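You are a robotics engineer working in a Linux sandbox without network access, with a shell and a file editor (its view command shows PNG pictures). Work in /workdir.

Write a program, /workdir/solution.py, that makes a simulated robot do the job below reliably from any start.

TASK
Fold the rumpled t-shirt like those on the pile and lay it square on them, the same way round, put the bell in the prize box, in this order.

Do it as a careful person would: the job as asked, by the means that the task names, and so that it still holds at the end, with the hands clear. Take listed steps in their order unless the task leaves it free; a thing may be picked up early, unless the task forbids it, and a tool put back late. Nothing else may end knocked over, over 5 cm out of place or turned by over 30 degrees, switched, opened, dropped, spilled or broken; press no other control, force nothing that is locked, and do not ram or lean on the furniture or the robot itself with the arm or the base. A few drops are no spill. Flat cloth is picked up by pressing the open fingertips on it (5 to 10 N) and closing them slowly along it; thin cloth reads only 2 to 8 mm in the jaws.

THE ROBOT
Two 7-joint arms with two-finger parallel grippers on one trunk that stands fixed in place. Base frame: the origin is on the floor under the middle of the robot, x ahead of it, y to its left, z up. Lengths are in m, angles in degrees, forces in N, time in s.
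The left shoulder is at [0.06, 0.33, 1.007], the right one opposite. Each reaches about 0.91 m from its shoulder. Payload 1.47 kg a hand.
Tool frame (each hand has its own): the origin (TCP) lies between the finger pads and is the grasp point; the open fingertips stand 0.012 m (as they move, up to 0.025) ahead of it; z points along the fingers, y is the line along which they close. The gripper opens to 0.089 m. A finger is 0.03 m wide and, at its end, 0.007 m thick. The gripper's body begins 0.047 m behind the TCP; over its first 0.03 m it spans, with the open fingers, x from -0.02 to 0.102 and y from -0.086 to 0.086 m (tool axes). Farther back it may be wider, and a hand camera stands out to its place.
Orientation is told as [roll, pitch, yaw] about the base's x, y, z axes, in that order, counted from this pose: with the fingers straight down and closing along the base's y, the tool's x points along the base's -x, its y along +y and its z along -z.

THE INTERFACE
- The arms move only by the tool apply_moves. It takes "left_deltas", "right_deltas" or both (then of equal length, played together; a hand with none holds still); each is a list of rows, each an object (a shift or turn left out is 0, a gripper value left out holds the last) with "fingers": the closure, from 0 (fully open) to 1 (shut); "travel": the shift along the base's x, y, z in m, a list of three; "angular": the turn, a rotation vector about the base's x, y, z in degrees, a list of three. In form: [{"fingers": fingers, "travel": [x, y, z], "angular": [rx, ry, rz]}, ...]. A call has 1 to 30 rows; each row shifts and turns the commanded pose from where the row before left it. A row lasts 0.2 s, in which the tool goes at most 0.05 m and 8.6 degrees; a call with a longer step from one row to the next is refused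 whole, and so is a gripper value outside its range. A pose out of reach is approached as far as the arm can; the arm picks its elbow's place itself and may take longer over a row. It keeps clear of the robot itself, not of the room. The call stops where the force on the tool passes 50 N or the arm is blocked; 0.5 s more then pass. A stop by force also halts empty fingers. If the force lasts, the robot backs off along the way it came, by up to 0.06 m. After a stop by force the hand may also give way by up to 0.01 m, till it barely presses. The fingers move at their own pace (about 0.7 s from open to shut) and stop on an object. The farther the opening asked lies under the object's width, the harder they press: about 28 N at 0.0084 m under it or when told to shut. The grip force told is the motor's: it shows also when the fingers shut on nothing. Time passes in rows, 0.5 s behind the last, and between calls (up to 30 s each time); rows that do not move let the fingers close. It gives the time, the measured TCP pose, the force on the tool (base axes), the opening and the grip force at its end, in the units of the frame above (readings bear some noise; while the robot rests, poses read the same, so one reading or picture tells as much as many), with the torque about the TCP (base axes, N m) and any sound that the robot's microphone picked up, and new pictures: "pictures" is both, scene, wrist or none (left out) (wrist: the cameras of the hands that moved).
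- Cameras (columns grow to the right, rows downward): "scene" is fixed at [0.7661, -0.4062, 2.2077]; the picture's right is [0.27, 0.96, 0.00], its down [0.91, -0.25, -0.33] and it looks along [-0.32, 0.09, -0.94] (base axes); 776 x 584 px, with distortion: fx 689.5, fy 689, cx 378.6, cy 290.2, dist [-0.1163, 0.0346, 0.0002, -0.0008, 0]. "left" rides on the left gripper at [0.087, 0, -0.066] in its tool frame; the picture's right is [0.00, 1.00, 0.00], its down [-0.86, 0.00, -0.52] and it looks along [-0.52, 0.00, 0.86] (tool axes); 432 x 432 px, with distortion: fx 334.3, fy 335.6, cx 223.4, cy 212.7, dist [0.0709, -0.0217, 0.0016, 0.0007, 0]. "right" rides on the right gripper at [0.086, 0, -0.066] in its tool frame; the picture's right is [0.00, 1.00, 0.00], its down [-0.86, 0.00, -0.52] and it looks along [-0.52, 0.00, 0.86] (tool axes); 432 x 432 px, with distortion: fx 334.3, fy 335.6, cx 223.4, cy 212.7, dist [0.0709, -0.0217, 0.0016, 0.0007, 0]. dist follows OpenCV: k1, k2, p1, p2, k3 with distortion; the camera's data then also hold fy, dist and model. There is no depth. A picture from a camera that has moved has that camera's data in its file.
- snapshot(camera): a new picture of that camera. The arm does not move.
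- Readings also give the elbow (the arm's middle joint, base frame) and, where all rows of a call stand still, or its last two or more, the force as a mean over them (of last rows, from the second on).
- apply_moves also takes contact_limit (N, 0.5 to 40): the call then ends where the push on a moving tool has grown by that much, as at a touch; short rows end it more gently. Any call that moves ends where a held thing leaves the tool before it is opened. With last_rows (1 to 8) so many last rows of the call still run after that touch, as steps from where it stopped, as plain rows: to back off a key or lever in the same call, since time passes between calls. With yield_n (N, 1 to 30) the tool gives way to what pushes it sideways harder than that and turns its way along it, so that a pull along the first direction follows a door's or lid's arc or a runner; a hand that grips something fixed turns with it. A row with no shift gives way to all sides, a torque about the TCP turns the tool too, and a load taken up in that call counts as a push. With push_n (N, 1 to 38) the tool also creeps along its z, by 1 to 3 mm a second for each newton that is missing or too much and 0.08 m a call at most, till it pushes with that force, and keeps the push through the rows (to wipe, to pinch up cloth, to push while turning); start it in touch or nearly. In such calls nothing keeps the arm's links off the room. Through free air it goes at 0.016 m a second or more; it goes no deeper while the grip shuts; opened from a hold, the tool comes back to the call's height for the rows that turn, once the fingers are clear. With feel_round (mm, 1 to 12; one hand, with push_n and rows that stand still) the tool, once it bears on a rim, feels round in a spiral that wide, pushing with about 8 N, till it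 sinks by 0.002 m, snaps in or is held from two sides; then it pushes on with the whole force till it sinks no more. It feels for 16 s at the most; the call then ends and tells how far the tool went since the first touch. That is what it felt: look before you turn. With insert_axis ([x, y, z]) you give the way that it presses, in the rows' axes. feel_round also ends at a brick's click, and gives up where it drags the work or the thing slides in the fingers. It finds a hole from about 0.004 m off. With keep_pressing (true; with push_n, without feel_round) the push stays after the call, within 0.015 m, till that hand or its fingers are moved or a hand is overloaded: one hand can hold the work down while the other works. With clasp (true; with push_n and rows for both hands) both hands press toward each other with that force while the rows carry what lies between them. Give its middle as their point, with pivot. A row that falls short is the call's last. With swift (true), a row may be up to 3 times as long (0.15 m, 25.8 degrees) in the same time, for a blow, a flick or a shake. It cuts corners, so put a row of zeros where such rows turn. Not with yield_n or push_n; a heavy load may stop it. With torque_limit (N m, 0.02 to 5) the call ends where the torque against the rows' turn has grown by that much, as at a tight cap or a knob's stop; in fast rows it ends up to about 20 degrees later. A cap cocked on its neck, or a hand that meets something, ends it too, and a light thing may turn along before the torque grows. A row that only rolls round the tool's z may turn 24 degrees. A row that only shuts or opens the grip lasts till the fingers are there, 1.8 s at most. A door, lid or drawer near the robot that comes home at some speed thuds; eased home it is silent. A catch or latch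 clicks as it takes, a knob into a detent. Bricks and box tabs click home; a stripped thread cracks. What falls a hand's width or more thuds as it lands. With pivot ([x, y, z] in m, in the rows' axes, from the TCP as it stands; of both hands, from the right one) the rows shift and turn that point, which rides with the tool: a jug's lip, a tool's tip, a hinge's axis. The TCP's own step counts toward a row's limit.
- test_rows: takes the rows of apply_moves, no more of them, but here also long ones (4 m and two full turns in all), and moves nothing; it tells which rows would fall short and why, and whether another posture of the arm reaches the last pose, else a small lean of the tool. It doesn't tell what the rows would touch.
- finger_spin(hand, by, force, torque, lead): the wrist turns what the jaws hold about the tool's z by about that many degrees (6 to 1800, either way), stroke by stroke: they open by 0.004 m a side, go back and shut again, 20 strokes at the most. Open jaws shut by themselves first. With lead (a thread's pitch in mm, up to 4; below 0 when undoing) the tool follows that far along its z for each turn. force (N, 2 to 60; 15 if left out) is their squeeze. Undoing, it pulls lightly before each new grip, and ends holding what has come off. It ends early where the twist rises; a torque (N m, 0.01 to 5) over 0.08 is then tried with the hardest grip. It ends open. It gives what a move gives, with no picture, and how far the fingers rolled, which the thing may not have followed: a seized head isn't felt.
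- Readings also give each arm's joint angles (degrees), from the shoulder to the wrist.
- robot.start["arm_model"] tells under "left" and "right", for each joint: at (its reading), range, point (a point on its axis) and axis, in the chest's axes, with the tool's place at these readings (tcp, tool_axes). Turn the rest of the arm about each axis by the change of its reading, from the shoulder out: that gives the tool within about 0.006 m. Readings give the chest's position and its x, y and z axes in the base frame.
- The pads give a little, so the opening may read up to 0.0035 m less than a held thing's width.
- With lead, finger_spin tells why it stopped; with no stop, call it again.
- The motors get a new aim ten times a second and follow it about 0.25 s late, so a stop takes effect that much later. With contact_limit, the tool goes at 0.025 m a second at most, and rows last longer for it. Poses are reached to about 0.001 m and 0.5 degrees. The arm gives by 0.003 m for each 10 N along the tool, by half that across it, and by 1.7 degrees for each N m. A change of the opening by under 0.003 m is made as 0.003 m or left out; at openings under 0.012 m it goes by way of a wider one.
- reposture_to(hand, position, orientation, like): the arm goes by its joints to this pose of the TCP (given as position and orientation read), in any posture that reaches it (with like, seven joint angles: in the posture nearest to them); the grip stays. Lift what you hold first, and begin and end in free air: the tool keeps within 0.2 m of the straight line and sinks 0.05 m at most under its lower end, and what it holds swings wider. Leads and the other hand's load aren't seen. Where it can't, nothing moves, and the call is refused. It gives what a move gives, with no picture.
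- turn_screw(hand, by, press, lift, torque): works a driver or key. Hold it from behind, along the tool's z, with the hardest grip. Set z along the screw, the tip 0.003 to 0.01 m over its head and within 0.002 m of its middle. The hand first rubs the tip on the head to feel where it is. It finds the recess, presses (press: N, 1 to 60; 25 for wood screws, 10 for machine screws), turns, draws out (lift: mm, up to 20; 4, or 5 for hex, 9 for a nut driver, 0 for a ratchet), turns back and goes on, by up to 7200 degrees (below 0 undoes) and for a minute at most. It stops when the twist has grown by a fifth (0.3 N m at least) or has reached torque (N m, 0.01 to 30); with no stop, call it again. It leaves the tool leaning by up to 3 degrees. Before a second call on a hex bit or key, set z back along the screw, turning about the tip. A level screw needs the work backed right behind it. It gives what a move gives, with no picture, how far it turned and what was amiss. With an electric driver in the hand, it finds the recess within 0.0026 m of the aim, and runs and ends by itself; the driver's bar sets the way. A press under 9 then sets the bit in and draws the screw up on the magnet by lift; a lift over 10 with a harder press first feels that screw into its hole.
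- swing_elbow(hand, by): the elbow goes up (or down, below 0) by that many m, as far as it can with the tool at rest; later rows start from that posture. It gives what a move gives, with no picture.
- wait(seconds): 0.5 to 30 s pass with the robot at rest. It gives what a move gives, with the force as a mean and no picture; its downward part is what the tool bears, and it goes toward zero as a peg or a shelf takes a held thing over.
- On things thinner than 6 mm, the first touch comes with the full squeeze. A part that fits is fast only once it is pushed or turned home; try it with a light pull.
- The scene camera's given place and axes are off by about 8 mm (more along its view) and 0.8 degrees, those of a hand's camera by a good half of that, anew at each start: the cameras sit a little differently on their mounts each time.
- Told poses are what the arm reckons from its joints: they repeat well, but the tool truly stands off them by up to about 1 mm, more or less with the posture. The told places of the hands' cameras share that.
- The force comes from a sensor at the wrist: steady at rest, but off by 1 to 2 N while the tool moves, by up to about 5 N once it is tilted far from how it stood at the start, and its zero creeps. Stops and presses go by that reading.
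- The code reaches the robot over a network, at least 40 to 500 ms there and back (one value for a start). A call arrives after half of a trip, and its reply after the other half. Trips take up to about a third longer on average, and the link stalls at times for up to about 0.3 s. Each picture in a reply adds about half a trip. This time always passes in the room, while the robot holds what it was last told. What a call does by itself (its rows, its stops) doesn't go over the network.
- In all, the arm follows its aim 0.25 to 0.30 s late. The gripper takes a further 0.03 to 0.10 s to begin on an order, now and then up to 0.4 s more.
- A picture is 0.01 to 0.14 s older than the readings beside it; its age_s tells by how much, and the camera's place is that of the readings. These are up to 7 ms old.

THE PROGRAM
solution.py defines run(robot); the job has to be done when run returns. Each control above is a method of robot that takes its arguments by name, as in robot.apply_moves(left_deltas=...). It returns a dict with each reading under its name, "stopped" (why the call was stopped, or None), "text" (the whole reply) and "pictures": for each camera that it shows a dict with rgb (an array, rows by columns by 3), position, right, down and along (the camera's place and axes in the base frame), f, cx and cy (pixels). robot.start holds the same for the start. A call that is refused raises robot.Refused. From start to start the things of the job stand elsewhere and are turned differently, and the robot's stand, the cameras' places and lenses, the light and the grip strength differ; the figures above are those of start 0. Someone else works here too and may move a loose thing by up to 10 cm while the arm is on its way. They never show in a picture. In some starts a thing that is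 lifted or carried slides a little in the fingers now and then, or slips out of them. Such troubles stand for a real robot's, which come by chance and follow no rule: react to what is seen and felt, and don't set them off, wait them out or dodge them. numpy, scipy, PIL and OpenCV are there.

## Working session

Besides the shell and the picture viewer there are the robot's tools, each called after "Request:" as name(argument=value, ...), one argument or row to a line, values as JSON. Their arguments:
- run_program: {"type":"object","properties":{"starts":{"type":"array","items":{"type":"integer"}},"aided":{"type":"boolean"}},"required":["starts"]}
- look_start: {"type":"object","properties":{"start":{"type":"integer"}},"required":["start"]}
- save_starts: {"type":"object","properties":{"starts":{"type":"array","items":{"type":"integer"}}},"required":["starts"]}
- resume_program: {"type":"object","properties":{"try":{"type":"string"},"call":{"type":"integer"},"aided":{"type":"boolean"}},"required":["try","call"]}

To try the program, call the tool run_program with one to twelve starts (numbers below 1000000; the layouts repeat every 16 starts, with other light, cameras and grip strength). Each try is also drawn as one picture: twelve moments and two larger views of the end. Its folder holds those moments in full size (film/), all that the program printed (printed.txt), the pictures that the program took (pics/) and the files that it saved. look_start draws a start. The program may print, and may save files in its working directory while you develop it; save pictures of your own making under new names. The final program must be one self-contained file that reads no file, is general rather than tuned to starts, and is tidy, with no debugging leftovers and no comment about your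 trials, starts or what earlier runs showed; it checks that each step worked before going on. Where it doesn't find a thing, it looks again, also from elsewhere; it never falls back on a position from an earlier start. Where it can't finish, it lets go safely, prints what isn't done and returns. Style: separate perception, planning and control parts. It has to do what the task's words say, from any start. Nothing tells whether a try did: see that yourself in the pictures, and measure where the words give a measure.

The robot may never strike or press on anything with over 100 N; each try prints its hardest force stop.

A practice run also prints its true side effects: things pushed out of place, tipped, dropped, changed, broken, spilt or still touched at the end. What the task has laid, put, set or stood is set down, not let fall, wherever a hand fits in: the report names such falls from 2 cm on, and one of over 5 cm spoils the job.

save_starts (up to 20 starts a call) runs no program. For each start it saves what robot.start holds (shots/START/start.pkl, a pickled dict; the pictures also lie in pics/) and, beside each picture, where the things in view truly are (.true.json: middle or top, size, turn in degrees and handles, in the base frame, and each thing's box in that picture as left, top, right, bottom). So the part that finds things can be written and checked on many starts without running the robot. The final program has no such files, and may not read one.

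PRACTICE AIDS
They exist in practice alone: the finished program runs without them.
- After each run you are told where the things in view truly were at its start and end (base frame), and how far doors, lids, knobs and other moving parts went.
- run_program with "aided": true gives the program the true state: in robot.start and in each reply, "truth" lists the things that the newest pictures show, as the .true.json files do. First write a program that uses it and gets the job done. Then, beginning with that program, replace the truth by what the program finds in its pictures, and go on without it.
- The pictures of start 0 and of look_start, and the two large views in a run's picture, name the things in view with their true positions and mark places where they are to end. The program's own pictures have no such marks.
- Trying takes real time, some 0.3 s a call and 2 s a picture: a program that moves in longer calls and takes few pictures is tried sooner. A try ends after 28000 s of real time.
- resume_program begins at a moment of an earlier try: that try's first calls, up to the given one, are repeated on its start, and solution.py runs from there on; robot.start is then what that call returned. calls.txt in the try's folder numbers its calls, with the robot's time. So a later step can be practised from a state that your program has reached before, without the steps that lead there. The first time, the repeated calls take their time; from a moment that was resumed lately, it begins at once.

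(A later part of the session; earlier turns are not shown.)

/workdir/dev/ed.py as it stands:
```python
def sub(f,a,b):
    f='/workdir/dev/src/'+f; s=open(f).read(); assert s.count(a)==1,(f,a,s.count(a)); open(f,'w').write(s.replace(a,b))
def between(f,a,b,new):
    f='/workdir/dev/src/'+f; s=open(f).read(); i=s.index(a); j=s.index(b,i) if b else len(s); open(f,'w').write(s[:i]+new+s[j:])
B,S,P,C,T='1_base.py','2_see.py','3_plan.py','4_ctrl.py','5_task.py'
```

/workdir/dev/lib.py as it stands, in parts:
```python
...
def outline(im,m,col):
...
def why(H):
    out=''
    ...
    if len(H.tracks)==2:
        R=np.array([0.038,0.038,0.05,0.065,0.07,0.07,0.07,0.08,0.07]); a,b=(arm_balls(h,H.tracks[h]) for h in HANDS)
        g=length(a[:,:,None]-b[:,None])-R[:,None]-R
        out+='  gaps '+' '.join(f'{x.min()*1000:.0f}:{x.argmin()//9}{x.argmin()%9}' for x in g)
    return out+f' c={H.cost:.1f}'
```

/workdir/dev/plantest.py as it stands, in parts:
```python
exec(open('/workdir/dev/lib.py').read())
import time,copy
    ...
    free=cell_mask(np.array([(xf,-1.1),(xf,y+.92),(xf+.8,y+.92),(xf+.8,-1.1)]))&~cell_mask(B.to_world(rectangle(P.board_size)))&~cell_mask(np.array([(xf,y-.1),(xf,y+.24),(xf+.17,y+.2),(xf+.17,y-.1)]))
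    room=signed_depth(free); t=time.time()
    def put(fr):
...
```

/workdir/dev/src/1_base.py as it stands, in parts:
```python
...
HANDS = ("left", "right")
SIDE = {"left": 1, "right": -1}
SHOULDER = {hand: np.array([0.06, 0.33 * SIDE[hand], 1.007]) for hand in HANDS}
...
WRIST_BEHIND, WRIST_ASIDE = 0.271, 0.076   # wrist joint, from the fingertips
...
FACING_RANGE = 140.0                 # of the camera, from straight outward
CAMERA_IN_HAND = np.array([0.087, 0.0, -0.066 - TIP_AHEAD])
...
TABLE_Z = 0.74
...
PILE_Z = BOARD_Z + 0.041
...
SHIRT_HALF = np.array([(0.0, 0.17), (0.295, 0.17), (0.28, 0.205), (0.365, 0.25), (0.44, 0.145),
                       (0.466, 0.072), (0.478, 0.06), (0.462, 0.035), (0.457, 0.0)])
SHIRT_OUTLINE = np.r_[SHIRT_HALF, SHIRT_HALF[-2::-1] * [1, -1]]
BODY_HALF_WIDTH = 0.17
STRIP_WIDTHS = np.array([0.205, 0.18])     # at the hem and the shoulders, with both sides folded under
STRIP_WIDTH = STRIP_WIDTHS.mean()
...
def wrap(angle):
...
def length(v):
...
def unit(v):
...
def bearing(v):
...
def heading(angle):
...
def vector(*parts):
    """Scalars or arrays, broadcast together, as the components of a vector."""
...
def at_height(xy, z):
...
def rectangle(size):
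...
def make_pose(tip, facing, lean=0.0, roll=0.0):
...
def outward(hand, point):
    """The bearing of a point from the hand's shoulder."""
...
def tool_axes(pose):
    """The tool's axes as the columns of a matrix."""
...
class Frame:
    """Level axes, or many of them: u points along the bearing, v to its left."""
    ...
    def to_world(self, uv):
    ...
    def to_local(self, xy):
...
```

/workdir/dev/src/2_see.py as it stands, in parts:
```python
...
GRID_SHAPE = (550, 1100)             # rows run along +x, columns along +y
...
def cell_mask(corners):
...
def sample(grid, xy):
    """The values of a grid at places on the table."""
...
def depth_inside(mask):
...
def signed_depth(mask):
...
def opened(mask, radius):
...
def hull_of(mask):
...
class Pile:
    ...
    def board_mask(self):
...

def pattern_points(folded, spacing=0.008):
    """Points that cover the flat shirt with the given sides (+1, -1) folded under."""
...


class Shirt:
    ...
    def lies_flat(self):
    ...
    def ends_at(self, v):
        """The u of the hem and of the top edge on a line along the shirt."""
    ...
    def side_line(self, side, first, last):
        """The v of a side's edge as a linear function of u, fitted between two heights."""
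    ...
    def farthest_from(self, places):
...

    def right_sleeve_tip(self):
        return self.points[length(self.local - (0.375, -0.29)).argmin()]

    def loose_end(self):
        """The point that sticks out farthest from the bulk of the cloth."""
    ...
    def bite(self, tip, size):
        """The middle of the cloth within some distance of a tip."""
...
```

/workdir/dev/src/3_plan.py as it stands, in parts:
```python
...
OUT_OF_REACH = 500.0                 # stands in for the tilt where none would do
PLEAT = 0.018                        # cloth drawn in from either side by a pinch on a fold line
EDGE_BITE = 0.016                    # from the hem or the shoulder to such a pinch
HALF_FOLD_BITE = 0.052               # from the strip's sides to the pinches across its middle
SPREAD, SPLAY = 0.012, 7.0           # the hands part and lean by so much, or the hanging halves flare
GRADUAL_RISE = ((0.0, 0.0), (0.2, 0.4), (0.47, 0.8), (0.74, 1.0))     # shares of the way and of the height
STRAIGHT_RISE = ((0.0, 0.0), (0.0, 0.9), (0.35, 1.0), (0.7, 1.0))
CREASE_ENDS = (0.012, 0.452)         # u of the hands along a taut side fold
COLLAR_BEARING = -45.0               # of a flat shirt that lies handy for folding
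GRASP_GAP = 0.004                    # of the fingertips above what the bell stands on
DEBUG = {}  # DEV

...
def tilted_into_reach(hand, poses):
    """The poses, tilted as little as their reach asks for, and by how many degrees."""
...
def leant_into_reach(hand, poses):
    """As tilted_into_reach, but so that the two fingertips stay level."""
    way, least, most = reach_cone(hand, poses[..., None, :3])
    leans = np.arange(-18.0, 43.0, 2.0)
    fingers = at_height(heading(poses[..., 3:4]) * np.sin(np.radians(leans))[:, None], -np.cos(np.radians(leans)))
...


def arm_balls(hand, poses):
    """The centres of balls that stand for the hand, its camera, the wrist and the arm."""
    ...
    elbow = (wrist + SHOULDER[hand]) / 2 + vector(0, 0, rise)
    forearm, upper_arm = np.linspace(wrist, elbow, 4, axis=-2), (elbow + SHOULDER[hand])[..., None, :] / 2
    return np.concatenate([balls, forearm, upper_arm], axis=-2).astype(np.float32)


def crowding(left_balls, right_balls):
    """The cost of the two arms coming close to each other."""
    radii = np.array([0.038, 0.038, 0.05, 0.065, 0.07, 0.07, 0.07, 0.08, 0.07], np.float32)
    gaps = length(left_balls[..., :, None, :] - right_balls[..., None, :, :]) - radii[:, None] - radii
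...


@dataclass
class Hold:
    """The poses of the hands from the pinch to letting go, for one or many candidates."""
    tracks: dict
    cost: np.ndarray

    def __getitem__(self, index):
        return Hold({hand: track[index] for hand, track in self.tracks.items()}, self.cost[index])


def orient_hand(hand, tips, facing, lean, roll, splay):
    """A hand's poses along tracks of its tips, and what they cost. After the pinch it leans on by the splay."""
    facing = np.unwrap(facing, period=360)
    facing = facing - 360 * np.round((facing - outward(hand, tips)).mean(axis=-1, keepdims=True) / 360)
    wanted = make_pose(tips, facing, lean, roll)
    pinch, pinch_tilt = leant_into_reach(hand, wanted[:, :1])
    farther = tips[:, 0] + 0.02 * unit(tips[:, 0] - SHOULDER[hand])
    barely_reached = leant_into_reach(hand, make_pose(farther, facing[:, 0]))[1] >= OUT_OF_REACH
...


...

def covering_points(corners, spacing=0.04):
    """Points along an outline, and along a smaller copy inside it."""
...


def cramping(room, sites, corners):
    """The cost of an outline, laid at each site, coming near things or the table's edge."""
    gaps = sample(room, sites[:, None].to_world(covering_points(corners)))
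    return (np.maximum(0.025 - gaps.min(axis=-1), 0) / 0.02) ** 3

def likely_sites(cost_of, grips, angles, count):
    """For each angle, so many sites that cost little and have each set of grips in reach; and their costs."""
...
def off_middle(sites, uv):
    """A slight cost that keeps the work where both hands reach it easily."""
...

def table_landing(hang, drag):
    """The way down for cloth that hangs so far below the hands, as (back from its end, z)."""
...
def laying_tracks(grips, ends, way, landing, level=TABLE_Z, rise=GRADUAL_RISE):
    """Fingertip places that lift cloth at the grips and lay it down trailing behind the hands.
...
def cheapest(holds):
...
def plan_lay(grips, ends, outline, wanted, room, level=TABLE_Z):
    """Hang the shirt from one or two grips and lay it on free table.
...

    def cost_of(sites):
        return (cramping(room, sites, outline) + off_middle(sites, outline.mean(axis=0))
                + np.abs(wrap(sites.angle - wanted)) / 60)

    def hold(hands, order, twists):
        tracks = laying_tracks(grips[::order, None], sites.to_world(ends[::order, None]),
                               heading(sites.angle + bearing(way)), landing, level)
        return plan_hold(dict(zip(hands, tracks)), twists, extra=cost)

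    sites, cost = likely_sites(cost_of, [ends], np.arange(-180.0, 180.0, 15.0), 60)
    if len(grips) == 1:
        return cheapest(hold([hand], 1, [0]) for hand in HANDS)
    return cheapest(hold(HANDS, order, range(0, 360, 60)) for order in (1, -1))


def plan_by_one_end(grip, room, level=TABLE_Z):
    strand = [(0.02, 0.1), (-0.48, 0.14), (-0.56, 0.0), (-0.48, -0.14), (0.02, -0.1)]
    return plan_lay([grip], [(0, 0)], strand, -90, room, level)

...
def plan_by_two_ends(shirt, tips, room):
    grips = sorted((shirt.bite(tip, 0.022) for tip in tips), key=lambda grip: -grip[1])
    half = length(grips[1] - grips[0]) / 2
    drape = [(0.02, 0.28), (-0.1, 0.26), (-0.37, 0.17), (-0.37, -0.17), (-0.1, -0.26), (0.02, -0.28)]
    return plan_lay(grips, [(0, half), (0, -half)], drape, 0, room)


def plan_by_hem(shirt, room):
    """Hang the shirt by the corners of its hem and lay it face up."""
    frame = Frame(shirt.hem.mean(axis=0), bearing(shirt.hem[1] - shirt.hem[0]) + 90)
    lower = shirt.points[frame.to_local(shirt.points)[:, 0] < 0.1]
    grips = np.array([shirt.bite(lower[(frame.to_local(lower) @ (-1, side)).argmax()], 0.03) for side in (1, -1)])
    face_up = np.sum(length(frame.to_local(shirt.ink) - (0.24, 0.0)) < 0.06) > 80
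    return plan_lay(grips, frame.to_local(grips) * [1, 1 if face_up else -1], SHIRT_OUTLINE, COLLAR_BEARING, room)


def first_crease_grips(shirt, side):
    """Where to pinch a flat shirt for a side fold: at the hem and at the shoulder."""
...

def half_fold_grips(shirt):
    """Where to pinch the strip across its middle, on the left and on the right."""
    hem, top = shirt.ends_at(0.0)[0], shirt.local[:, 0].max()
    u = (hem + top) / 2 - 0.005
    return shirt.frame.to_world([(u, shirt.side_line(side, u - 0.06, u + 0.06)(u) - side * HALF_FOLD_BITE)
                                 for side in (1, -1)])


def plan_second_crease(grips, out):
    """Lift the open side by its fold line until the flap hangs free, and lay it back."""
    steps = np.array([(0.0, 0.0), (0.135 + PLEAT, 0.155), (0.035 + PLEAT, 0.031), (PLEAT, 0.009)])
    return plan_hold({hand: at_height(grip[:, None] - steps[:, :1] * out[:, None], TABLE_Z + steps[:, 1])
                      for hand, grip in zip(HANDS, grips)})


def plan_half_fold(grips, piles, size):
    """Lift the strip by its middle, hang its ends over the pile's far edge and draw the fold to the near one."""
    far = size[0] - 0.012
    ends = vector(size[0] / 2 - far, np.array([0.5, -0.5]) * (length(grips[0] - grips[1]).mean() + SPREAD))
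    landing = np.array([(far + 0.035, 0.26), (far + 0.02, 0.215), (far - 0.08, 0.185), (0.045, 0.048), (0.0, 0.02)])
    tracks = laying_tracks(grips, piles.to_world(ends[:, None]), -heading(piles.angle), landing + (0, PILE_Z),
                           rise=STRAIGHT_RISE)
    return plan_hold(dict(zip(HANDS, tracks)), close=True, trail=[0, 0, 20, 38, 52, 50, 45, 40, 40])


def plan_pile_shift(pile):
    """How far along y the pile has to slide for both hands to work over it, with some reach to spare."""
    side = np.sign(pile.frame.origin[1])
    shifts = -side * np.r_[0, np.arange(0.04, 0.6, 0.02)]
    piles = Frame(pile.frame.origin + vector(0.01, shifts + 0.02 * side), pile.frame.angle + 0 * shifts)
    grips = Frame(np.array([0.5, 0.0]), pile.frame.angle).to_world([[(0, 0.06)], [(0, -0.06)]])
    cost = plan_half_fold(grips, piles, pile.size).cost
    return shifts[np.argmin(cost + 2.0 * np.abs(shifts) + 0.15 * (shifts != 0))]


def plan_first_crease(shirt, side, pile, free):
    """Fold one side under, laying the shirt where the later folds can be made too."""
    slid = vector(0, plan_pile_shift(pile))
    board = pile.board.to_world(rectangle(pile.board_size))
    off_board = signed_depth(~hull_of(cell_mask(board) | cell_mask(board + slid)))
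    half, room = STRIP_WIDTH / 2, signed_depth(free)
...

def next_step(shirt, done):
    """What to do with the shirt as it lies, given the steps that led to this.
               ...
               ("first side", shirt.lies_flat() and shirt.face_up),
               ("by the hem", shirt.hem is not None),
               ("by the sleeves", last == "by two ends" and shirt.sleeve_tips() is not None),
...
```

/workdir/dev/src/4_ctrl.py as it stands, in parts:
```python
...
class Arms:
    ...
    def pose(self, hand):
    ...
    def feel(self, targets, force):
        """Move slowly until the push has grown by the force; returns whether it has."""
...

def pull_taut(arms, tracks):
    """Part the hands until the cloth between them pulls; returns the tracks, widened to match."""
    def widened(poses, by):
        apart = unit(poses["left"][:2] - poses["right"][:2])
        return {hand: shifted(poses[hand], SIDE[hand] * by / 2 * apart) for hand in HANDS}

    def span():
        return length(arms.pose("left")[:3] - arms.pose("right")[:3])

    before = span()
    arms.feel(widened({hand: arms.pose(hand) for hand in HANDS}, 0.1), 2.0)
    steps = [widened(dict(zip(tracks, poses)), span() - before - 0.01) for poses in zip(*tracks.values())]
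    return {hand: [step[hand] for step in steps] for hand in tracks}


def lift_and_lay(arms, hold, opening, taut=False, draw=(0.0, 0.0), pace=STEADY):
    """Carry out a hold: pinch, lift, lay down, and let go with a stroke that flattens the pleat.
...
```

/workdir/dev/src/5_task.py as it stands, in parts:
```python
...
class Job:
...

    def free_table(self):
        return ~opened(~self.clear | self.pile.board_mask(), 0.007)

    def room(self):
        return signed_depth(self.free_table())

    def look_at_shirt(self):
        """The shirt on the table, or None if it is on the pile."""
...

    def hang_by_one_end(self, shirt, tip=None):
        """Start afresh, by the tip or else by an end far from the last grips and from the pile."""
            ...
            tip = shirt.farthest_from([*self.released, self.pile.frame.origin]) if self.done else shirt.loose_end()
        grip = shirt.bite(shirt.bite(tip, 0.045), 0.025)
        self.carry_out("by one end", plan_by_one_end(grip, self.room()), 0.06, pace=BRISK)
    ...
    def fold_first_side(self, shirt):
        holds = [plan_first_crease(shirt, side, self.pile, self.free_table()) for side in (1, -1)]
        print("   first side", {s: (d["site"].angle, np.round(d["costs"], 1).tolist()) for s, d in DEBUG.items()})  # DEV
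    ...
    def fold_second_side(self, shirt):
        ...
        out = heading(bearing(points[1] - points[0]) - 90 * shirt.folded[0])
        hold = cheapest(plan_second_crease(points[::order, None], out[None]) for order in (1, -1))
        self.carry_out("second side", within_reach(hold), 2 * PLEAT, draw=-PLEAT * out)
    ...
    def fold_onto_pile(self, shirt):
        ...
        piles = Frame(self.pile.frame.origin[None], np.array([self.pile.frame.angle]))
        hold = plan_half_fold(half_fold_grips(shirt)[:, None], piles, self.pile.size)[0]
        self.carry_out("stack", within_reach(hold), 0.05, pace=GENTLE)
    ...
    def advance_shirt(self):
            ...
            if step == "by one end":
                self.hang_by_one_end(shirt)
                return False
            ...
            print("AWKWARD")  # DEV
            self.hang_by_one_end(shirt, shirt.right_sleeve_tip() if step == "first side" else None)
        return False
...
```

View /tmp/m.png

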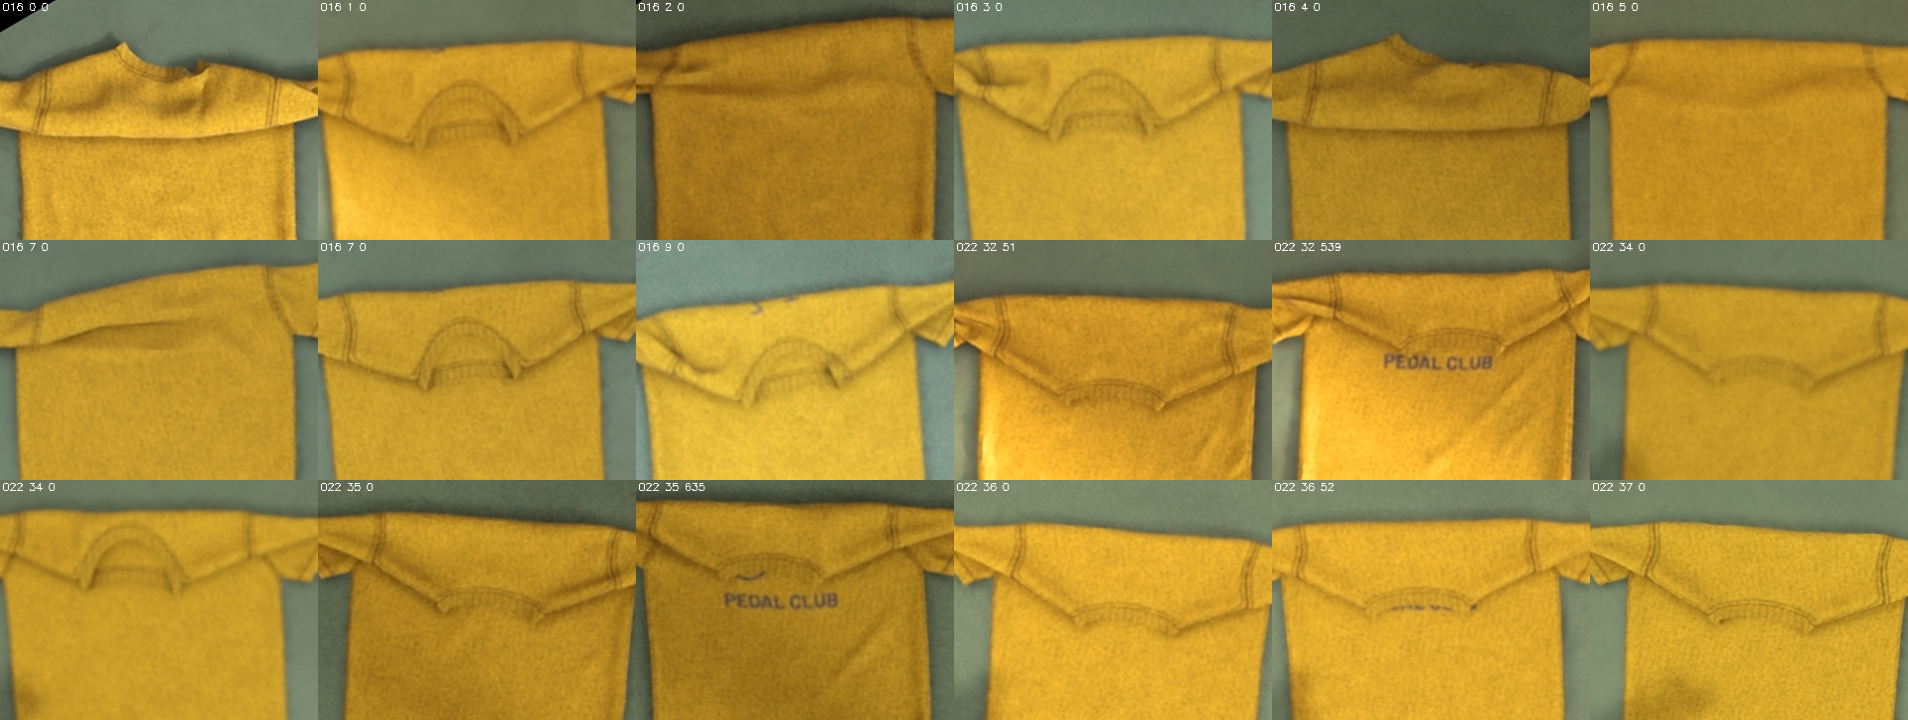

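```bash
cd /workdir/dev; cp -r src src_022; cat > /tmp/e.py <<'EOF'
exec(open('/workdir/dev/ed.py').read())
sub(S,'def pattern_points','''class Room:
    """Maps of how far each place lies inside the free table, and how far from the things on it."""

    def __init__(self, free):
        self.free = free
        self.for_cloth = signed_depth(free)
        self.for_hands = signed_depth(free | (depth_inside(hull_of(free)) < 0.02))


def pattern_points''')
sub(P,'leans = np.arange(-18.0, 43.0, 2.0)','leans = np.arange(-CLOSE_LEAN, 43.0, 2.0)')
sub(P,'''    forearm, upper_arm = np.linspace(wrist, elbow, 4, axis=-2), (elbow + SHOULDER[hand])[..., None, :] / 2
''','''    forearm = np.linspace(wrist, elbow, 3, endpoint=False, axis=-2)
    upper_arm = np.linspace(elbow, SHOULDER[hand], 3, axis=-2)
''')
sub(P,'0.07, 0.08, 0.07], np.float32)','0.07, 0.08, 0.07, 0.075], np.float32)')
sub(P,'''@dataclass
class Hold:''','''def grazing(room, poses):
    """The cost of the fingers or the gripper's body coming near things as high as the pile."""
    half = np.array([(0.015, 0.037, -0.01), (-0.015, 0.037, -0.01), (0, 0.06, -0.04), (0.102, 0.03, -0.066)])
    points = poses[..., None, :3] + np.r_[half, half * [1, -1, 1]] @ np.swapaxes(tool_axes(poses), -1, -2)
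    gaps = np.maximum(sample(room.for_hands, points[..., :2]), points[..., 2] - PILE_Z)
    return (np.maximum(0.01 - gaps.min(axis=-1), 0) / 0.004) ** 2


@dataclass
class Hold:''')
between(P,'def orient_hand','def covering_points','''def orient_hand(hand, tips, facing, style, along, room):
    """A hand's poses along tracks of its tips, and what they cost."""
    facing = np.unwrap(facing, period=360)
    facing = facing - 360 * np.round((facing - outward(hand, tips)).mean(axis=-1, keepdims=True) / 360)
    inward = along * SIDE[hand]
    wanted = make_pose(tips, facing, inward * style.lean, np.multiply(style.trail, along))
    pinch, pinch_tilt = leant_into_reach(hand, wanted[:, :1])
    farther = tips[:, 0] + 0.02 * unit(tips[:, 0] - SHOULDER[hand])
    barely_reached = leant_into_reach(hand, make_pose(farther, facing[:, 0]))[1] >= OUT_OF_REACH
    if style.splay is not None:
        wanted[..., 4] = pinch[..., 4] + inward * style.splay
    carried, tilt = tilted_into_reach(hand, wanted[:, 1:])
    wound = np.abs(facing - outward(hand, tips)).max(axis=-1)
    end, end_axes = carried[:, -1], tool_axes(carried[:, -1])
    camera_low = np.maximum(TABLE_Z + 0.065 - end[:, 2] - end_axes[:, 2] @ CAMERA_IN_HAND, 0) / 0.002
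    wrist_low = np.maximum(TABLE_Z + 0.19 - end[:, 2] + end_axes[:, 2, 2] * WRIST_BEHIND, 0) / 0.005
    near_trunk = (np.maximum(0.21 - tips[..., 0].min(axis=-1), 0) / 0.02) ** 2
    cost = ((pinch_tilt[:, 0] / style.leeway) ** 2 + (tilt.max(axis=-1) / 70) ** 2 + (tilt[:, -1] / 35) ** 2
            + (wound / FACING_RANGE) ** 12 + 2.0 * barely_reached + camera_low + wrist_low + near_trunk
            + grazing(room, pinch[:, 0]) + grazing(room, end))
    return np.concatenate([pinch, carried], axis=1), cost


def plan_hold(tips, style, room, extra=0.0, hands=HANDS):
    """The best poses for tracks of fingertips, given as (hand, candidate, step, xyz).

    The extra cost of each candidate is added to that of its poses.
    """
    line = bearing(tips[1] - tips[0]) if len(hands) == 2 else outward(*hands, *tips)
    options = {hand: [] for hand in hands}
    for (hand, track), twist in itertools.product(zip(hands, tips), style.twists):
        along = np.cos(np.radians(twist))
        poses, cost = orient_hand(hand, track, line + twist, style, along, room)
        options[hand].append((poses, cost + 0.3 * (1 - along ** 2), arm_balls(hand, poses)))
    pairings = list(itertools.product(*options.values()))
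    costs = np.array([sum(option[1] for option in pairing) for pairing in pairings])
    if len(hands) == 2:
        costs += [crowding(one[2], other[2]).max(axis=-1) for one, other in pairings]
    best, each = costs.argmin(axis=0), np.arange(costs.shape[1])
    return Hold({hand: np.array([pairing[i][0] for pairing in pairings])[best, each]
                 for i, hand in enumerate(hands)}, costs.min(axis=0) + extra)


''')
sub(P,'''@dataclass
class Hold:''','''@dataclass
class Style:
    """How the hands are held in one kind of lift."""
    twists: tuple = (0, 180)         # of the camera from the line between the hands; these pinch along it
    lean: float = 0.0                # of the wrists away from each other
    leeway: float = 45.0             # by which the lean may well differ
    splay: float = 0.0               # further lean after the pinch; with None the hands straighten up
    trail: tuple = (0,)              # tilt of the fingers away from the robot, step by step


SPREADING = Style(twists=(0, 60, 120, 180, 240, 300), splay=None)
CREASING = Style()
STACKING = Style(lean=CLOSE_LEAN, leeway=8.0, splay=5.0, trail=(0, 0, 20, 38, 52, 50, 45, 40, 40))


@dataclass
class Hold:''')
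between(P,'HALF_FOLD_BITE =','GRADUAL_RISE','''HALF_FOLD_SPANS = (0.08, 0.092)      # between the fingertips at the last pinch, and on the pile
CLOSE_LEAN = 22.0                    # that makes room for hands so close together
''')
sub(P,'gaps = sample(room, sites[:, None]','gaps = sample(room.for_cloth, sites[:, None]')
sub(P,'def table_landing','''def at_span(places, span):
    """The places of the hands, moved toward or from their middle until they are so far apart."""
    middle = np.mean(places, axis=0)
    return middle + unit(places - middle) * span / 2


def table_landing''')
between(P,'    def cost_of(sites):\n        return (cramping(room, sites, outline)','def plan_by_one_end','''    def cost_of(sites):
        gap = sample(room.for_hands, sites.to_world(ends[:, None] + 0.02 * way)).min(axis=0)
        return (cramping(room, sites, outline) + (np.maximum(0.075 - gap, 0) / 0.015) ** 2
                + off_middle(sites, outline.mean(axis=0)) + np.abs(wrap(sites.angle - wanted)) / 60)

    def hold(hands, order):
        tracks = laying_tracks(grips[::order, None], sites.to_world(ends[::order, None]),
                               heading(sites.angle + bearing(way)), landing, level)
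        tracks[:, :, :-2] = at_span(tracks[:, :, :-2], length(grips[-1] - grips[0]))
        return plan_hold(tracks, SPREADING, room, cost, hands)

    sites, cost = likely_sites(cost_of, [ends], np.arange(-180.0, 180.0, 15.0), 60)
    if len(grips) == 1:
        return cheapest(hold([hand], 1) for hand in HANDS)
    return cheapest(hold(HANDS, order) for order in (1, -1))


''')
sub(P,'''    half = length(grips[1] - grips[0]) / 2
''','')
sub(P,'[(0, half), (0, -half)], drape','[(0, 0.265), (0, -0.265)], drape')
between(P,'def plan_by_hem','def first_crease_grips','''def plan_by_hem(shirt, room):
    frame = Frame(shirt.hem.mean(axis=0), bearing(shirt.hem[1] - shirt.hem[0]) + 90)
    lower = shirt.points[frame.to_local(shirt.points)[:, 0] < 0.1]
    grips = [shirt.bite(lower[(frame.to_local(lower) @ (-1, side)).argmax()], 0.03) for side in (1, -1)]
    return plan_lay(grips, [(0.015, 0.16), (0.015, -0.16)], SHIRT_OUTLINE, COLLAR_BEARING, room)


''')
between(P,'def half_fold_grips','def next_step','''def half_fold_grips(shirt):
    """Where to pinch the strip for the last fold, which leaves the hem hidden under the shoulders."""
    u = (shirt.ends_at(0.0)[0] + shirt.local[:, 0].max()) / 2 - 0.008
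    middle = (shirt.side_line(1, 0.03, 0.42) + shirt.side_line(-1, 0.03, 0.42)) / 2
    across = Frame(np.array([u, middle(u)]), np.degrees(middle[1]))
    return shirt.frame.to_world(across.to_world(vector(0, LEFT_AND_RIGHT * HALF_FOLD_SPANS[0])))


def plan_second_crease(grips, out, room):
    """Lift the open side by its fold line until the flap hangs free, and lay it back taut."""
    steps = [(0.0, 0.0, 0.0), (0.135 + PLEAT, 0.155, 0.02), (0.035 + PLEAT, 0.031, 0.025), (PLEAT, 0.009, 0.025)]
    steps = VARIANT.get("steps", steps)  # DEV
    tips = [at_height(at_span(grips, length(grips[1] - grips[0])[:, None] + stretch) - inward * out, TABLE_Z + up)
            for inward, up, stretch in steps]
    return plan_hold(np.stack(tips, axis=-2), CREASING, room)


def plan_half_fold(grips, piles, size, room):
    """Lift the strip by its middle, hang its ends over the pile's far edge and draw the fold to the near one."""
    far = size[0] - 0.012
    ends = vector(size[0] / 2 - far, LEFT_AND_RIGHT * HALF_FOLD_SPANS[1])
    landing = np.array([(far + 0.035, 0.26), (far + 0.02, 0.215), (far - 0.08, 0.185), (0.045, 0.048), (0.0, 0.02)])
    tracks = laying_tracks(grips, piles.to_world(ends[:, None]), -heading(piles.angle), landing + (0, PILE_Z),
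                           rise=STRAIGHT_RISE)
    return plan_hold(tracks, STACKING, room)


def plan_pile_shift(pile):
    """How far along y the pile has to slide for both hands to work over it, with some reach to spare."""
    side = np.sign(pile.frame.origin[1])
    shifts = -side * np.r_[0, np.arange(0.04, 0.6, 0.02)]
    piles = Frame(pile.frame.origin + vector(0.01, shifts + 0.02 * side), pile.frame.angle + 0 * shifts)
    grips = vector(0.5, LEFT_AND_RIGHT[:, None] * HALF_FOLD_SPANS[0])
    cost = plan_half_fold(grips, piles, pile.size, Room(np.ones(GRID_SHAPE, bool))).cost
    return shifts[np.argmin(cost + 2.0 * np.abs(shifts) + 0.15 * (shifts != 0))]


def plan_first_crease(shirt, side, pile, room):
    """Fold one side under, laying the shirt where the later folds can be made too."""
    slid = vector(0, plan_pile_shift(pile))
    board = pile.board.to_world(rectangle(pile.board_size))
    room_left = Room(room.free & ~hull_of(cell_mask(board) | cell_mask(board + slid)))
    half = STRIP_WIDTH / 2
    spread = np.r_[SHIRT_HALF[:7] * [1, -side], [(0.48, side * half), (0, side * half)]]
    folds = [vector(CREASE_ENDS, side * (half - PLEAT)), vector(CREASE_ENDS, -side * half),
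             vector(0.23, LEFT_AND_RIGHT * HALF_FOLD_SPANS[0])]

    def cost_of(sites):
        gap = sample(room.for_hands, sites.to_world(folds[0][:, None] + (0, side * 0.04))).min(axis=0)
        return (cramping(room, sites, spread) + cramping(room_left, sites, rectangle((0.49, 0.22)) + [0.24, 0])
                + (np.maximum(0.05 - gap, 0) / 0.012) ** 2 + 0.5 * off_middle(sites, (0.24, 0)))

    sites, cost = likely_sites(cost_of, folds, np.arange(-90.0, 91.0, 10.0), 100)
    ends, second, last = (sites.to_world(places[:, None]) for places in folds)
    way = heading(sites.angle + side * 90)
    piles = Frame(pile.frame.origin + slid + 0 * sites.origin, pile.frame.angle + 0 * sites.angle)
    c0 = cost  # DEV
    cost = cost + np.min([plan_second_crease(second[::order], -way, room).cost for order in (1, -1)], axis=0)
    c2 = cost - c0  # DEV
    cost = cost + plan_half_fold(last, piles, pile.size, room_left).cost
    grips = first_crease_grips(shirt, side)[:, None]
    tracks = [laying_tracks(grips[::order], ends[::order], way, table_landing(0.34, 0.035)) for order in (1, -1)]
    hs = [plan_hold(each, CREASING, room, cost) for each in tracks]; h = min(hs, key=lambda h: h.cost.min()); b = h.cost.argmin(); DEBUG[side] = dict(total=h.cost[b], site=sites[b], slid=slid, costs=[c0[b], h.cost[b] - cost[b], c2[b], (cost - c0 - c2)[b]], holds=(h[b], cheapest(plan_second_crease(second[::o, b:b + 1], -way[b:b + 1], room) for o in (1, -1)), plan_half_fold(last[:, b:b + 1], piles[b:b + 1], pile.size, room_left)[0])); return h[b]  # DEV
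    return cheapest(plan_hold(each, CREASING, room, cost) for each in tracks)


''')
sub(P,'DEBUG = {}  # DEV','LEFT_AND_RIGHT = np.array([0.5, -0.5])\nDEBUG = {}; VARIANT = {}  # DEV')
sub(P,'''               ("by the hem", shirt.hem is not None),''','''               ("by one end", shirt.lies_flat()),
               ("by the hem", shirt.hem is not None),''')
sub(P,'CREASE_ENDS = (0.012, 0.452) ','CREASE_ENDS = (0.008, 0.456) ')
sub(B,'[0.205, 0.18]','[0.202, 0.186]')
sub(S,'''    def right_sleeve_tip(self):
        return self.points[length(self.local - (0.375, -0.29)).argmin()]''','''    def right_sleeve_tip(self):
        """The tip of the sleeve that is on the right when the shirt lies face up."""
        return self.points[length(self.local - (0.375, -0.29 if self.face_up else 0.29)).argmin()]''')
between(C,'def pull_taut','def lift_and_lay','''def pull_taut(arms, tracks):
    """Part the hands until the cloth between them pulls; returns the tracks, spaced to match."""
    def spaced(poses, span):
        poses = np.array(poses)
        return dict(zip(HANDS, np.concatenate([at_span(poses[..., :3], span), poses[..., 3:]], axis=-1)))

    def span():
        return length(arms.pose("left")[:3] - arms.pose("right")[:3])

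    arms.feel(spaced([arms.pose(hand) for hand in HANDS], min(span() + 0.1, 0.57)), 2.0)
    return spaced([tracks[hand] for hand in HANDS], span() - 0.01)


''')
between(T,'    def free_table','    def look_at_shirt','''    def room(self):
        return Room(~opened(~self.clear | self.pile.board_mask(), 0.007))

''')
sub(T,'self.pile, self.free_table())','self.pile, self.room())')
sub(T,'points[::order, None], out[None])','points[::order, None], out[None], self.room())')
sub(T,'piles, self.pile.size)[0]','piles, self.pile.size, self.room())[0]')
between(T,'    def hang_by_one_end','        grip = shirt.bite(shirt.bite','''    def hang_by_one_end(self, shirt):
        """Start afresh. The end that is taken is laid toward the right, where the right hand gets it."""
        if shirt.lies_flat():
            tip = shirt.right_sleeve_tip()
        elif self.done:
            tip = shirt.farthest_from([*self.released, self.pile.frame.origin])
        else:
            tip = shirt.loose_end()
''')
sub(T,'self.hang_by_one_end(shirt, shirt.right_sleeve_tip() if step == "first side" else None)','self.hang_by_one_end(shirt)')
s=open('/workdir/dev/plantest.py').read()
s=s.replace("room=signed_depth(free)","room=Room(free)").replace("P,free)","P,room)")
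open('/workdir/dev/plantest.py','w').write(s)
s=open('/workdir/dev/lib.py').read()
s=s.replace("0.08,0.07])","0.08,0.07,0.075])").replace("argmin()//9}{x.argmin()%9","argmin()//10}{x.argmin()%10")
open('/workdir/dev/lib.py','w').write(s)
EOF
python3 /tmp/e.py;(timeout 550 python3 plantest.py q 0 1 2 3 4 5 6 7 > /tmp/a.txt &  timeout 550 python3 plantest.py q 8 9 10 11 12 13 14 15; wait; cat /tmp/a.txt)
f(){ sed 's/, /,/g; s/ rt=[0-9]*//; s/keep_at>//; s/box_bell>//; s/ q=\[[^]]*\]//g' | cut -c1-${1:-300}; }; for n in 47 40 37; do echo == $n; grep -A9 -m2 "   bell" ../runs/022_start$n/log.txt | grep -E "pick_up|set_down|  bell|>>" | grep -v travel | f 170; done
```

```text
8 (0.6, -0.55) slid 0.56 dir-90,0 [0.1 0.  1.8] th-75 sd-1 36.6 ->-90 [ 9.5  0.   0.  27.1] 12 19
9 (0.555, -0.314) slid 0.38 dir-90,0 [0.6 0.2 1.2] th-45 sd-1 40.3 ->-90 [ 8.9  0.3  0.  31.2] 11 18
10 (0.647, -0.306) slid 0.32 dir-75,0 [0.8 0.4 2.5] th-60 sd-1 43.9 ->-90 [18.3  0.1  0.  25.4] 12 19
11 (0.547, -0.365) slid 0.42 dir-90,0 [0.4 0.1 1.1] th-60 sd-1 30.5 ->-90 [12.   0.2  0.  18.3] 12 18
12 (0.601, -0.248) slid 0.26 dir-90,0 [1.1 0.5 1.6] th-45 sd-1 33.1 ->-90 [11.8  0.3  0.  21. ] 11 18
13 (0.646, -0.409) slid 0.44 dir-90,0 [0.4 0.1 2.8] th-60 sd-1 46.6 ->-90 [13.6  0.1  0.  32.9] 11 18
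14 (0.651, -0.323) slid 0.34 dir-75,0 [0.8 0.4 2.6] th-60 sd-1 38.9 ->-90 [ 9.1  0.1  0.  29.7] 9 14
15 (0.604, -0.245) slid 0.26 dir-90,0 [1.1 0.5 1.7] th-45 sd-1 35.4 ->-80 [ 5.   1.   0.  29.4] 8 15
0 (0.554, -0.728) slid 0.58 dir-90,0 [0.5 0.2 1.6] th0 sd1 12.0 ->0 [5.5 3.3 0.1 3.1] 12 19
1 (0.6, -0.35) slid 0.36 dir-90,0 [0.5 0.2 1.5] th-60 sd-1 19.2 ->-90 [9.6 0.1 0.  9.5] 11 18
2 (0.607, -0.656) slid 0.58 dir-90,0 [0.2 0.  2.1] th0 sd1 22.2 ->0 [ 4.4 15.1  0.4  2.3] 11 19
3 (0.548, -0.402) slid 0.44 dir-90,0 [0.3 0.1 1.2] th-60 sd-1 22.6 ->-90 [10.6  0.1  0.  11.9] 11 18
4 (0.554, -0.111) slid 0.2 dir-30,0 [1.8 2.3 1.7] th-45 sd-1 233.6 ->-90 [ 16.1 133.7   0.   83.8] 11 18
5 (0.545, -0.489) slid 0.54 dir-90,0 [0.1 0.  1.2] th-60 sd-1 35.4 ->-90 [17.9  0.2  0.  17.3] 12 18
6 (0.555, -0.64) slid 0.58 dir-90,0 [0.1 0.  1.5] th0 sd1 16.5 ->0 [6.5 7.2 0.3 2.5] 10 17
7 (0.656, -0.419) slid 0.36 dir-90,0 [0.4 0.1 2.8] th0 sd1 14.1 ->90 [6.5 5.6 0.  2. ] 11 18
== 47
   bell [  0.762  -0.83    0.744 -35.455   0.      0.   ]
      >> stops so far: 2,the hardest at 50 N
   bell [  0.76   -0.828   0.744 -35.434   0.      0.   ]
      >> stops so far: 2,the hardest at 50 N
  [162] pick_up>move t=482 | r [0.76,-0.828,0.779] [-35,39,0] w=76.2 F=[-0.1,0.1,0.4] 
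      >> stops so far: 2,the hardest at 50 N
  [163] pick_up>feel t=485 | r [0.761,-0.829,0.756] [-35,41,0] w=76.2 F=[0.1,0.9,1.3] stopped in row 8 (right hand): the force on the tool changed by as much as was asked
      >> stops so far: 2,the hardest at 50 N
  [164] pick_up t=487 | r [0.761,-0.827,0.762] [-35,41,0] w=39.1 F=[0.6,2.6,2.2] 
      >> stops so far: 2,the hardest at 50 N
  [165] set_down>move t=488 | r [0.76,-0.829,0.81] [-35,41,0] w=19.7 F=[-0.1,0.2,0.6] stopped in row 4 (right hand): the held thing left the tool; the commanded pose is n
== 40
   bell [  0.31   -0.402   0.744 -41.571   0.      0.   ]
   bell [  0.312  -0.399   0.744 -46.074   0.      0.   ]
  [138] pick_up>move t=353 | r [0.311,-0.399,0.779] [-46,0,0] w=75.5 F=[0.4,-0.2,-0.1] 
  [139] pick_up>feel t=355 | r [0.311,-0.399,0.744] [-46,0,0] w=75.5 F=[0.1,-0.3,-0.1] 
  [140] pick_up t=357 | r [0.31,-0.399,0.746] [-46,0,0] w=56.8 F=[-7.3,3.8,9.6] 
  [141] set_down>move t=358 | r [0.311,-0.399,0.775] [-46,0,0] w=40.5 F=[-0.1,-0.1,-0.7] stopped in row 3 (right hand): the held thing left the tool; the commanded pose i
== 37
   bell [ 0.274 -0.413  0.761 -1.14   0.     0.   ]
   bell [ 0.275 -0.414  0.761 13.752  0.     0.   ]
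  [152] pick_up>move t=383 | r [0.275,-0.414,0.797] [14,0,0] w=75.9 F=[0.1,-0.2,-0.1] 
  [153] pick_up>feel t=385 | r [0.275,-0.414,0.774] [14,0,0] w=75.9 F=[-0.4,0.5,1.2] stopped in row 7 (right hand): the force on the tool changed by as much as was asked;
  [154] pick_up t=386 | r [0.275,-0.414,0.781] [14,0,0] w=20.5 F=[0.7,-0.3,0.0] 
```

```bash
cd /workdir/dev && ls && wc -l src/* && cat mk.sh && cat src/1_base.py
```

```text
base.py
e1.py
e2.py
e3.py
e4.py
e5.py
e6.py
e7.py
e8.py
e9.py
ed.py
exp
fake.py
head.py
last.sh
lib.py
mk.sh
mont.py
ort.py
pk.py
plantest.py
prim.py
prof.py
pv.py
rv.py
sc.py
src
src_016
src_022
st.py
util.py
vis.py
  126 src/1_base.py
  397 src/2_see.py
  442 src/3_plan.py
  255 src/4_ctrl.py
  260 src/5_task.py
   51 src/9_dev.py
 1531 total
#!/bin/bash
# mk.sh [extra files]: development build with the logging wrapper;  mk.sh final: the plain program
cd /workdir/dev/src
if [ "$1" = final ]; then cat [1-5]_*.py | grep -v "# DEV" > ../../solution.py; else cat [1-5]_*.py "$@" 9_dev.py > ../../solution.py; fi
python3 -m py_compile ../../solution.py; date
"""Fold a rumpled t-shirt, lay it on the pile, then put the bell in the prize box.

The shirt is spread out by hanging it from its corners and laying it down again.
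Each fold is made by pinching the cloth on the fold line, lifting it, and laying
it down so that the flap trails underneath. The last fold is laid straight on the
pile. That takes both hands, so where the pile stands too far to one side, its
board is slid within reach first and slid back afterwards.

A hand's pose is an array [x, y, z, facing, lean, roll]: the place of the shut
fingertips, the bearing of the hand's camera, the tilt of the fingers toward that
bearing, and their tilt to the left of it.
"""
import itertools
from dataclasses import dataclass, replace

import cv2
import numpy as np
from scipy import ndimage, optimize
from scipy.spatial.transform import Rotation

# ----------------------------------------------------------------------------
# Robot, things and geometry
# ----------------------------------------------------------------------------

HANDS = ("left", "right")
SIDE = {"left": 1, "right": -1}
SHOULDER = {hand: np.array([0.06, 0.33 * SIDE[hand], 1.007]) for hand in HANDS}
FULL_OPENING = 0.0887
TIP_AHEAD = 0.024                    # shut fingertips ahead of the TCP
WRIST_BEHIND, WRIST_ASIDE = 0.271, 0.076   # wrist joint, from the fingertips
WRIST_RANGE = (0.15, 0.633)          # its usable distances from the shoulder
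FACING_RANGE = 140.0                 # of the camera, from straight outward
CAMERA_IN_HAND = np.array([0.087, 0.0, -0.066 - TIP_AHEAD])
CAMERA_LEAN = 31.0                   # lean at which the camera looks straight down

TABLE_Z = 0.74
BOARD_Z = TABLE_Z + 0.017
PILE_Z = BOARD_Z + 0.041
RIM_Z = BOARD_Z + 0.035
BELL_Z = BOARD_Z + 0.008             # of its rim, between standing on the table and on a board
BELL_RADIUS = 0.022

# Half of the flat shirt's outline: (up from the hem, out from the middle).
SHIRT_HALF = np.array([(0.0, 0.17), (0.295, 0.17), (0.28, 0.205), (0.365, 0.25), (0.44, 0.145),
                       (0.466, 0.072), (0.478, 0.06), (0.462, 0.035), (0.457, 0.0)])
SHIRT_OUTLINE = np.r_[SHIRT_HALF, SHIRT_HALF[-2::-1] * [1, -1]]
BODY_HALF_WIDTH = 0.17
STRIP_WIDTHS = np.array([0.202, 0.186])     # at the hem and the shoulders, with both sides folded under
STRIP_WIDTH = STRIP_WIDTHS.mean()


class Trouble(Exception):
    """A step did not work out."""


def wrap(angle):
    return (angle + 180.0) % 360.0 - 180.0


def length(v):
    return np.linalg.norm(v, axis=-1)


def unit(v):
    return v / np.maximum(length(v), 1e-9)[..., None]


def bearing(v):
    return np.degrees(np.arctan2(v[..., 1], v[..., 0]))


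def heading(angle):
    return np.stack([np.cos(np.radians(angle)), np.sin(np.radians(angle))], -1)


def vector(*parts):
    """Scalars or arrays, broadcast together, as the components of a vector."""
    return np.stack(np.broadcast_arrays(*parts), -1).astype(float)


def at_height(xy, z):
    return vector(xy[..., 0], xy[..., 1], z)


def rectangle(size):
    return np.asarray(size) / 2 * [(1, 1), (1, -1), (-1, -1), (-1, 1)]


def make_pose(tip, facing, lean=0.0, roll=0.0):
    return vector(tip[..., 0], tip[..., 1], tip[..., 2], facing, lean, roll)


def outward(hand, point):
    """The bearing of a point from the hand's shoulder."""
    return bearing(point[..., :2] - SHOULDER[hand][:2])


def tool_axes(pose):
    """The tool's axes as the columns of a matrix."""
    angles = (pose[..., [3, 5, 4]] * [1, 1, -1]).reshape(-1, 3)
    turned = Rotation.from_euler("ZXY", angles, degrees=True).as_matrix()
    return (turned * [1, -1, -1]).reshape(pose.shape[:-1] + (3, 3))


def tip_setback(opening):
    """How far the fingertips draw back as their linkage opens."""
    return TIP_AHEAD + 0.03 - np.sqrt(0.055 ** 2 - (opening / 2 - 0.0089) ** 2)


@dataclass
class Frame:
    """Level axes, or many of them: u points along the bearing, v to its left."""
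    origin: np.ndarray
    angle: np.ndarray

    def to_world(self, uv):
        uv = np.asarray(uv, float)
        return (self.origin + uv[..., :1] * heading(self.angle)
                + uv[..., 1:] * heading(self.angle + 90.0))

    def to_local(self, xy):
        return (xy - self.origin) @ np.array([heading(self.angle), heading(self.angle + 90.0)]).T

    def __getitem__(self, index):
        return Frame(self.origin[index], self.angle[index])
```

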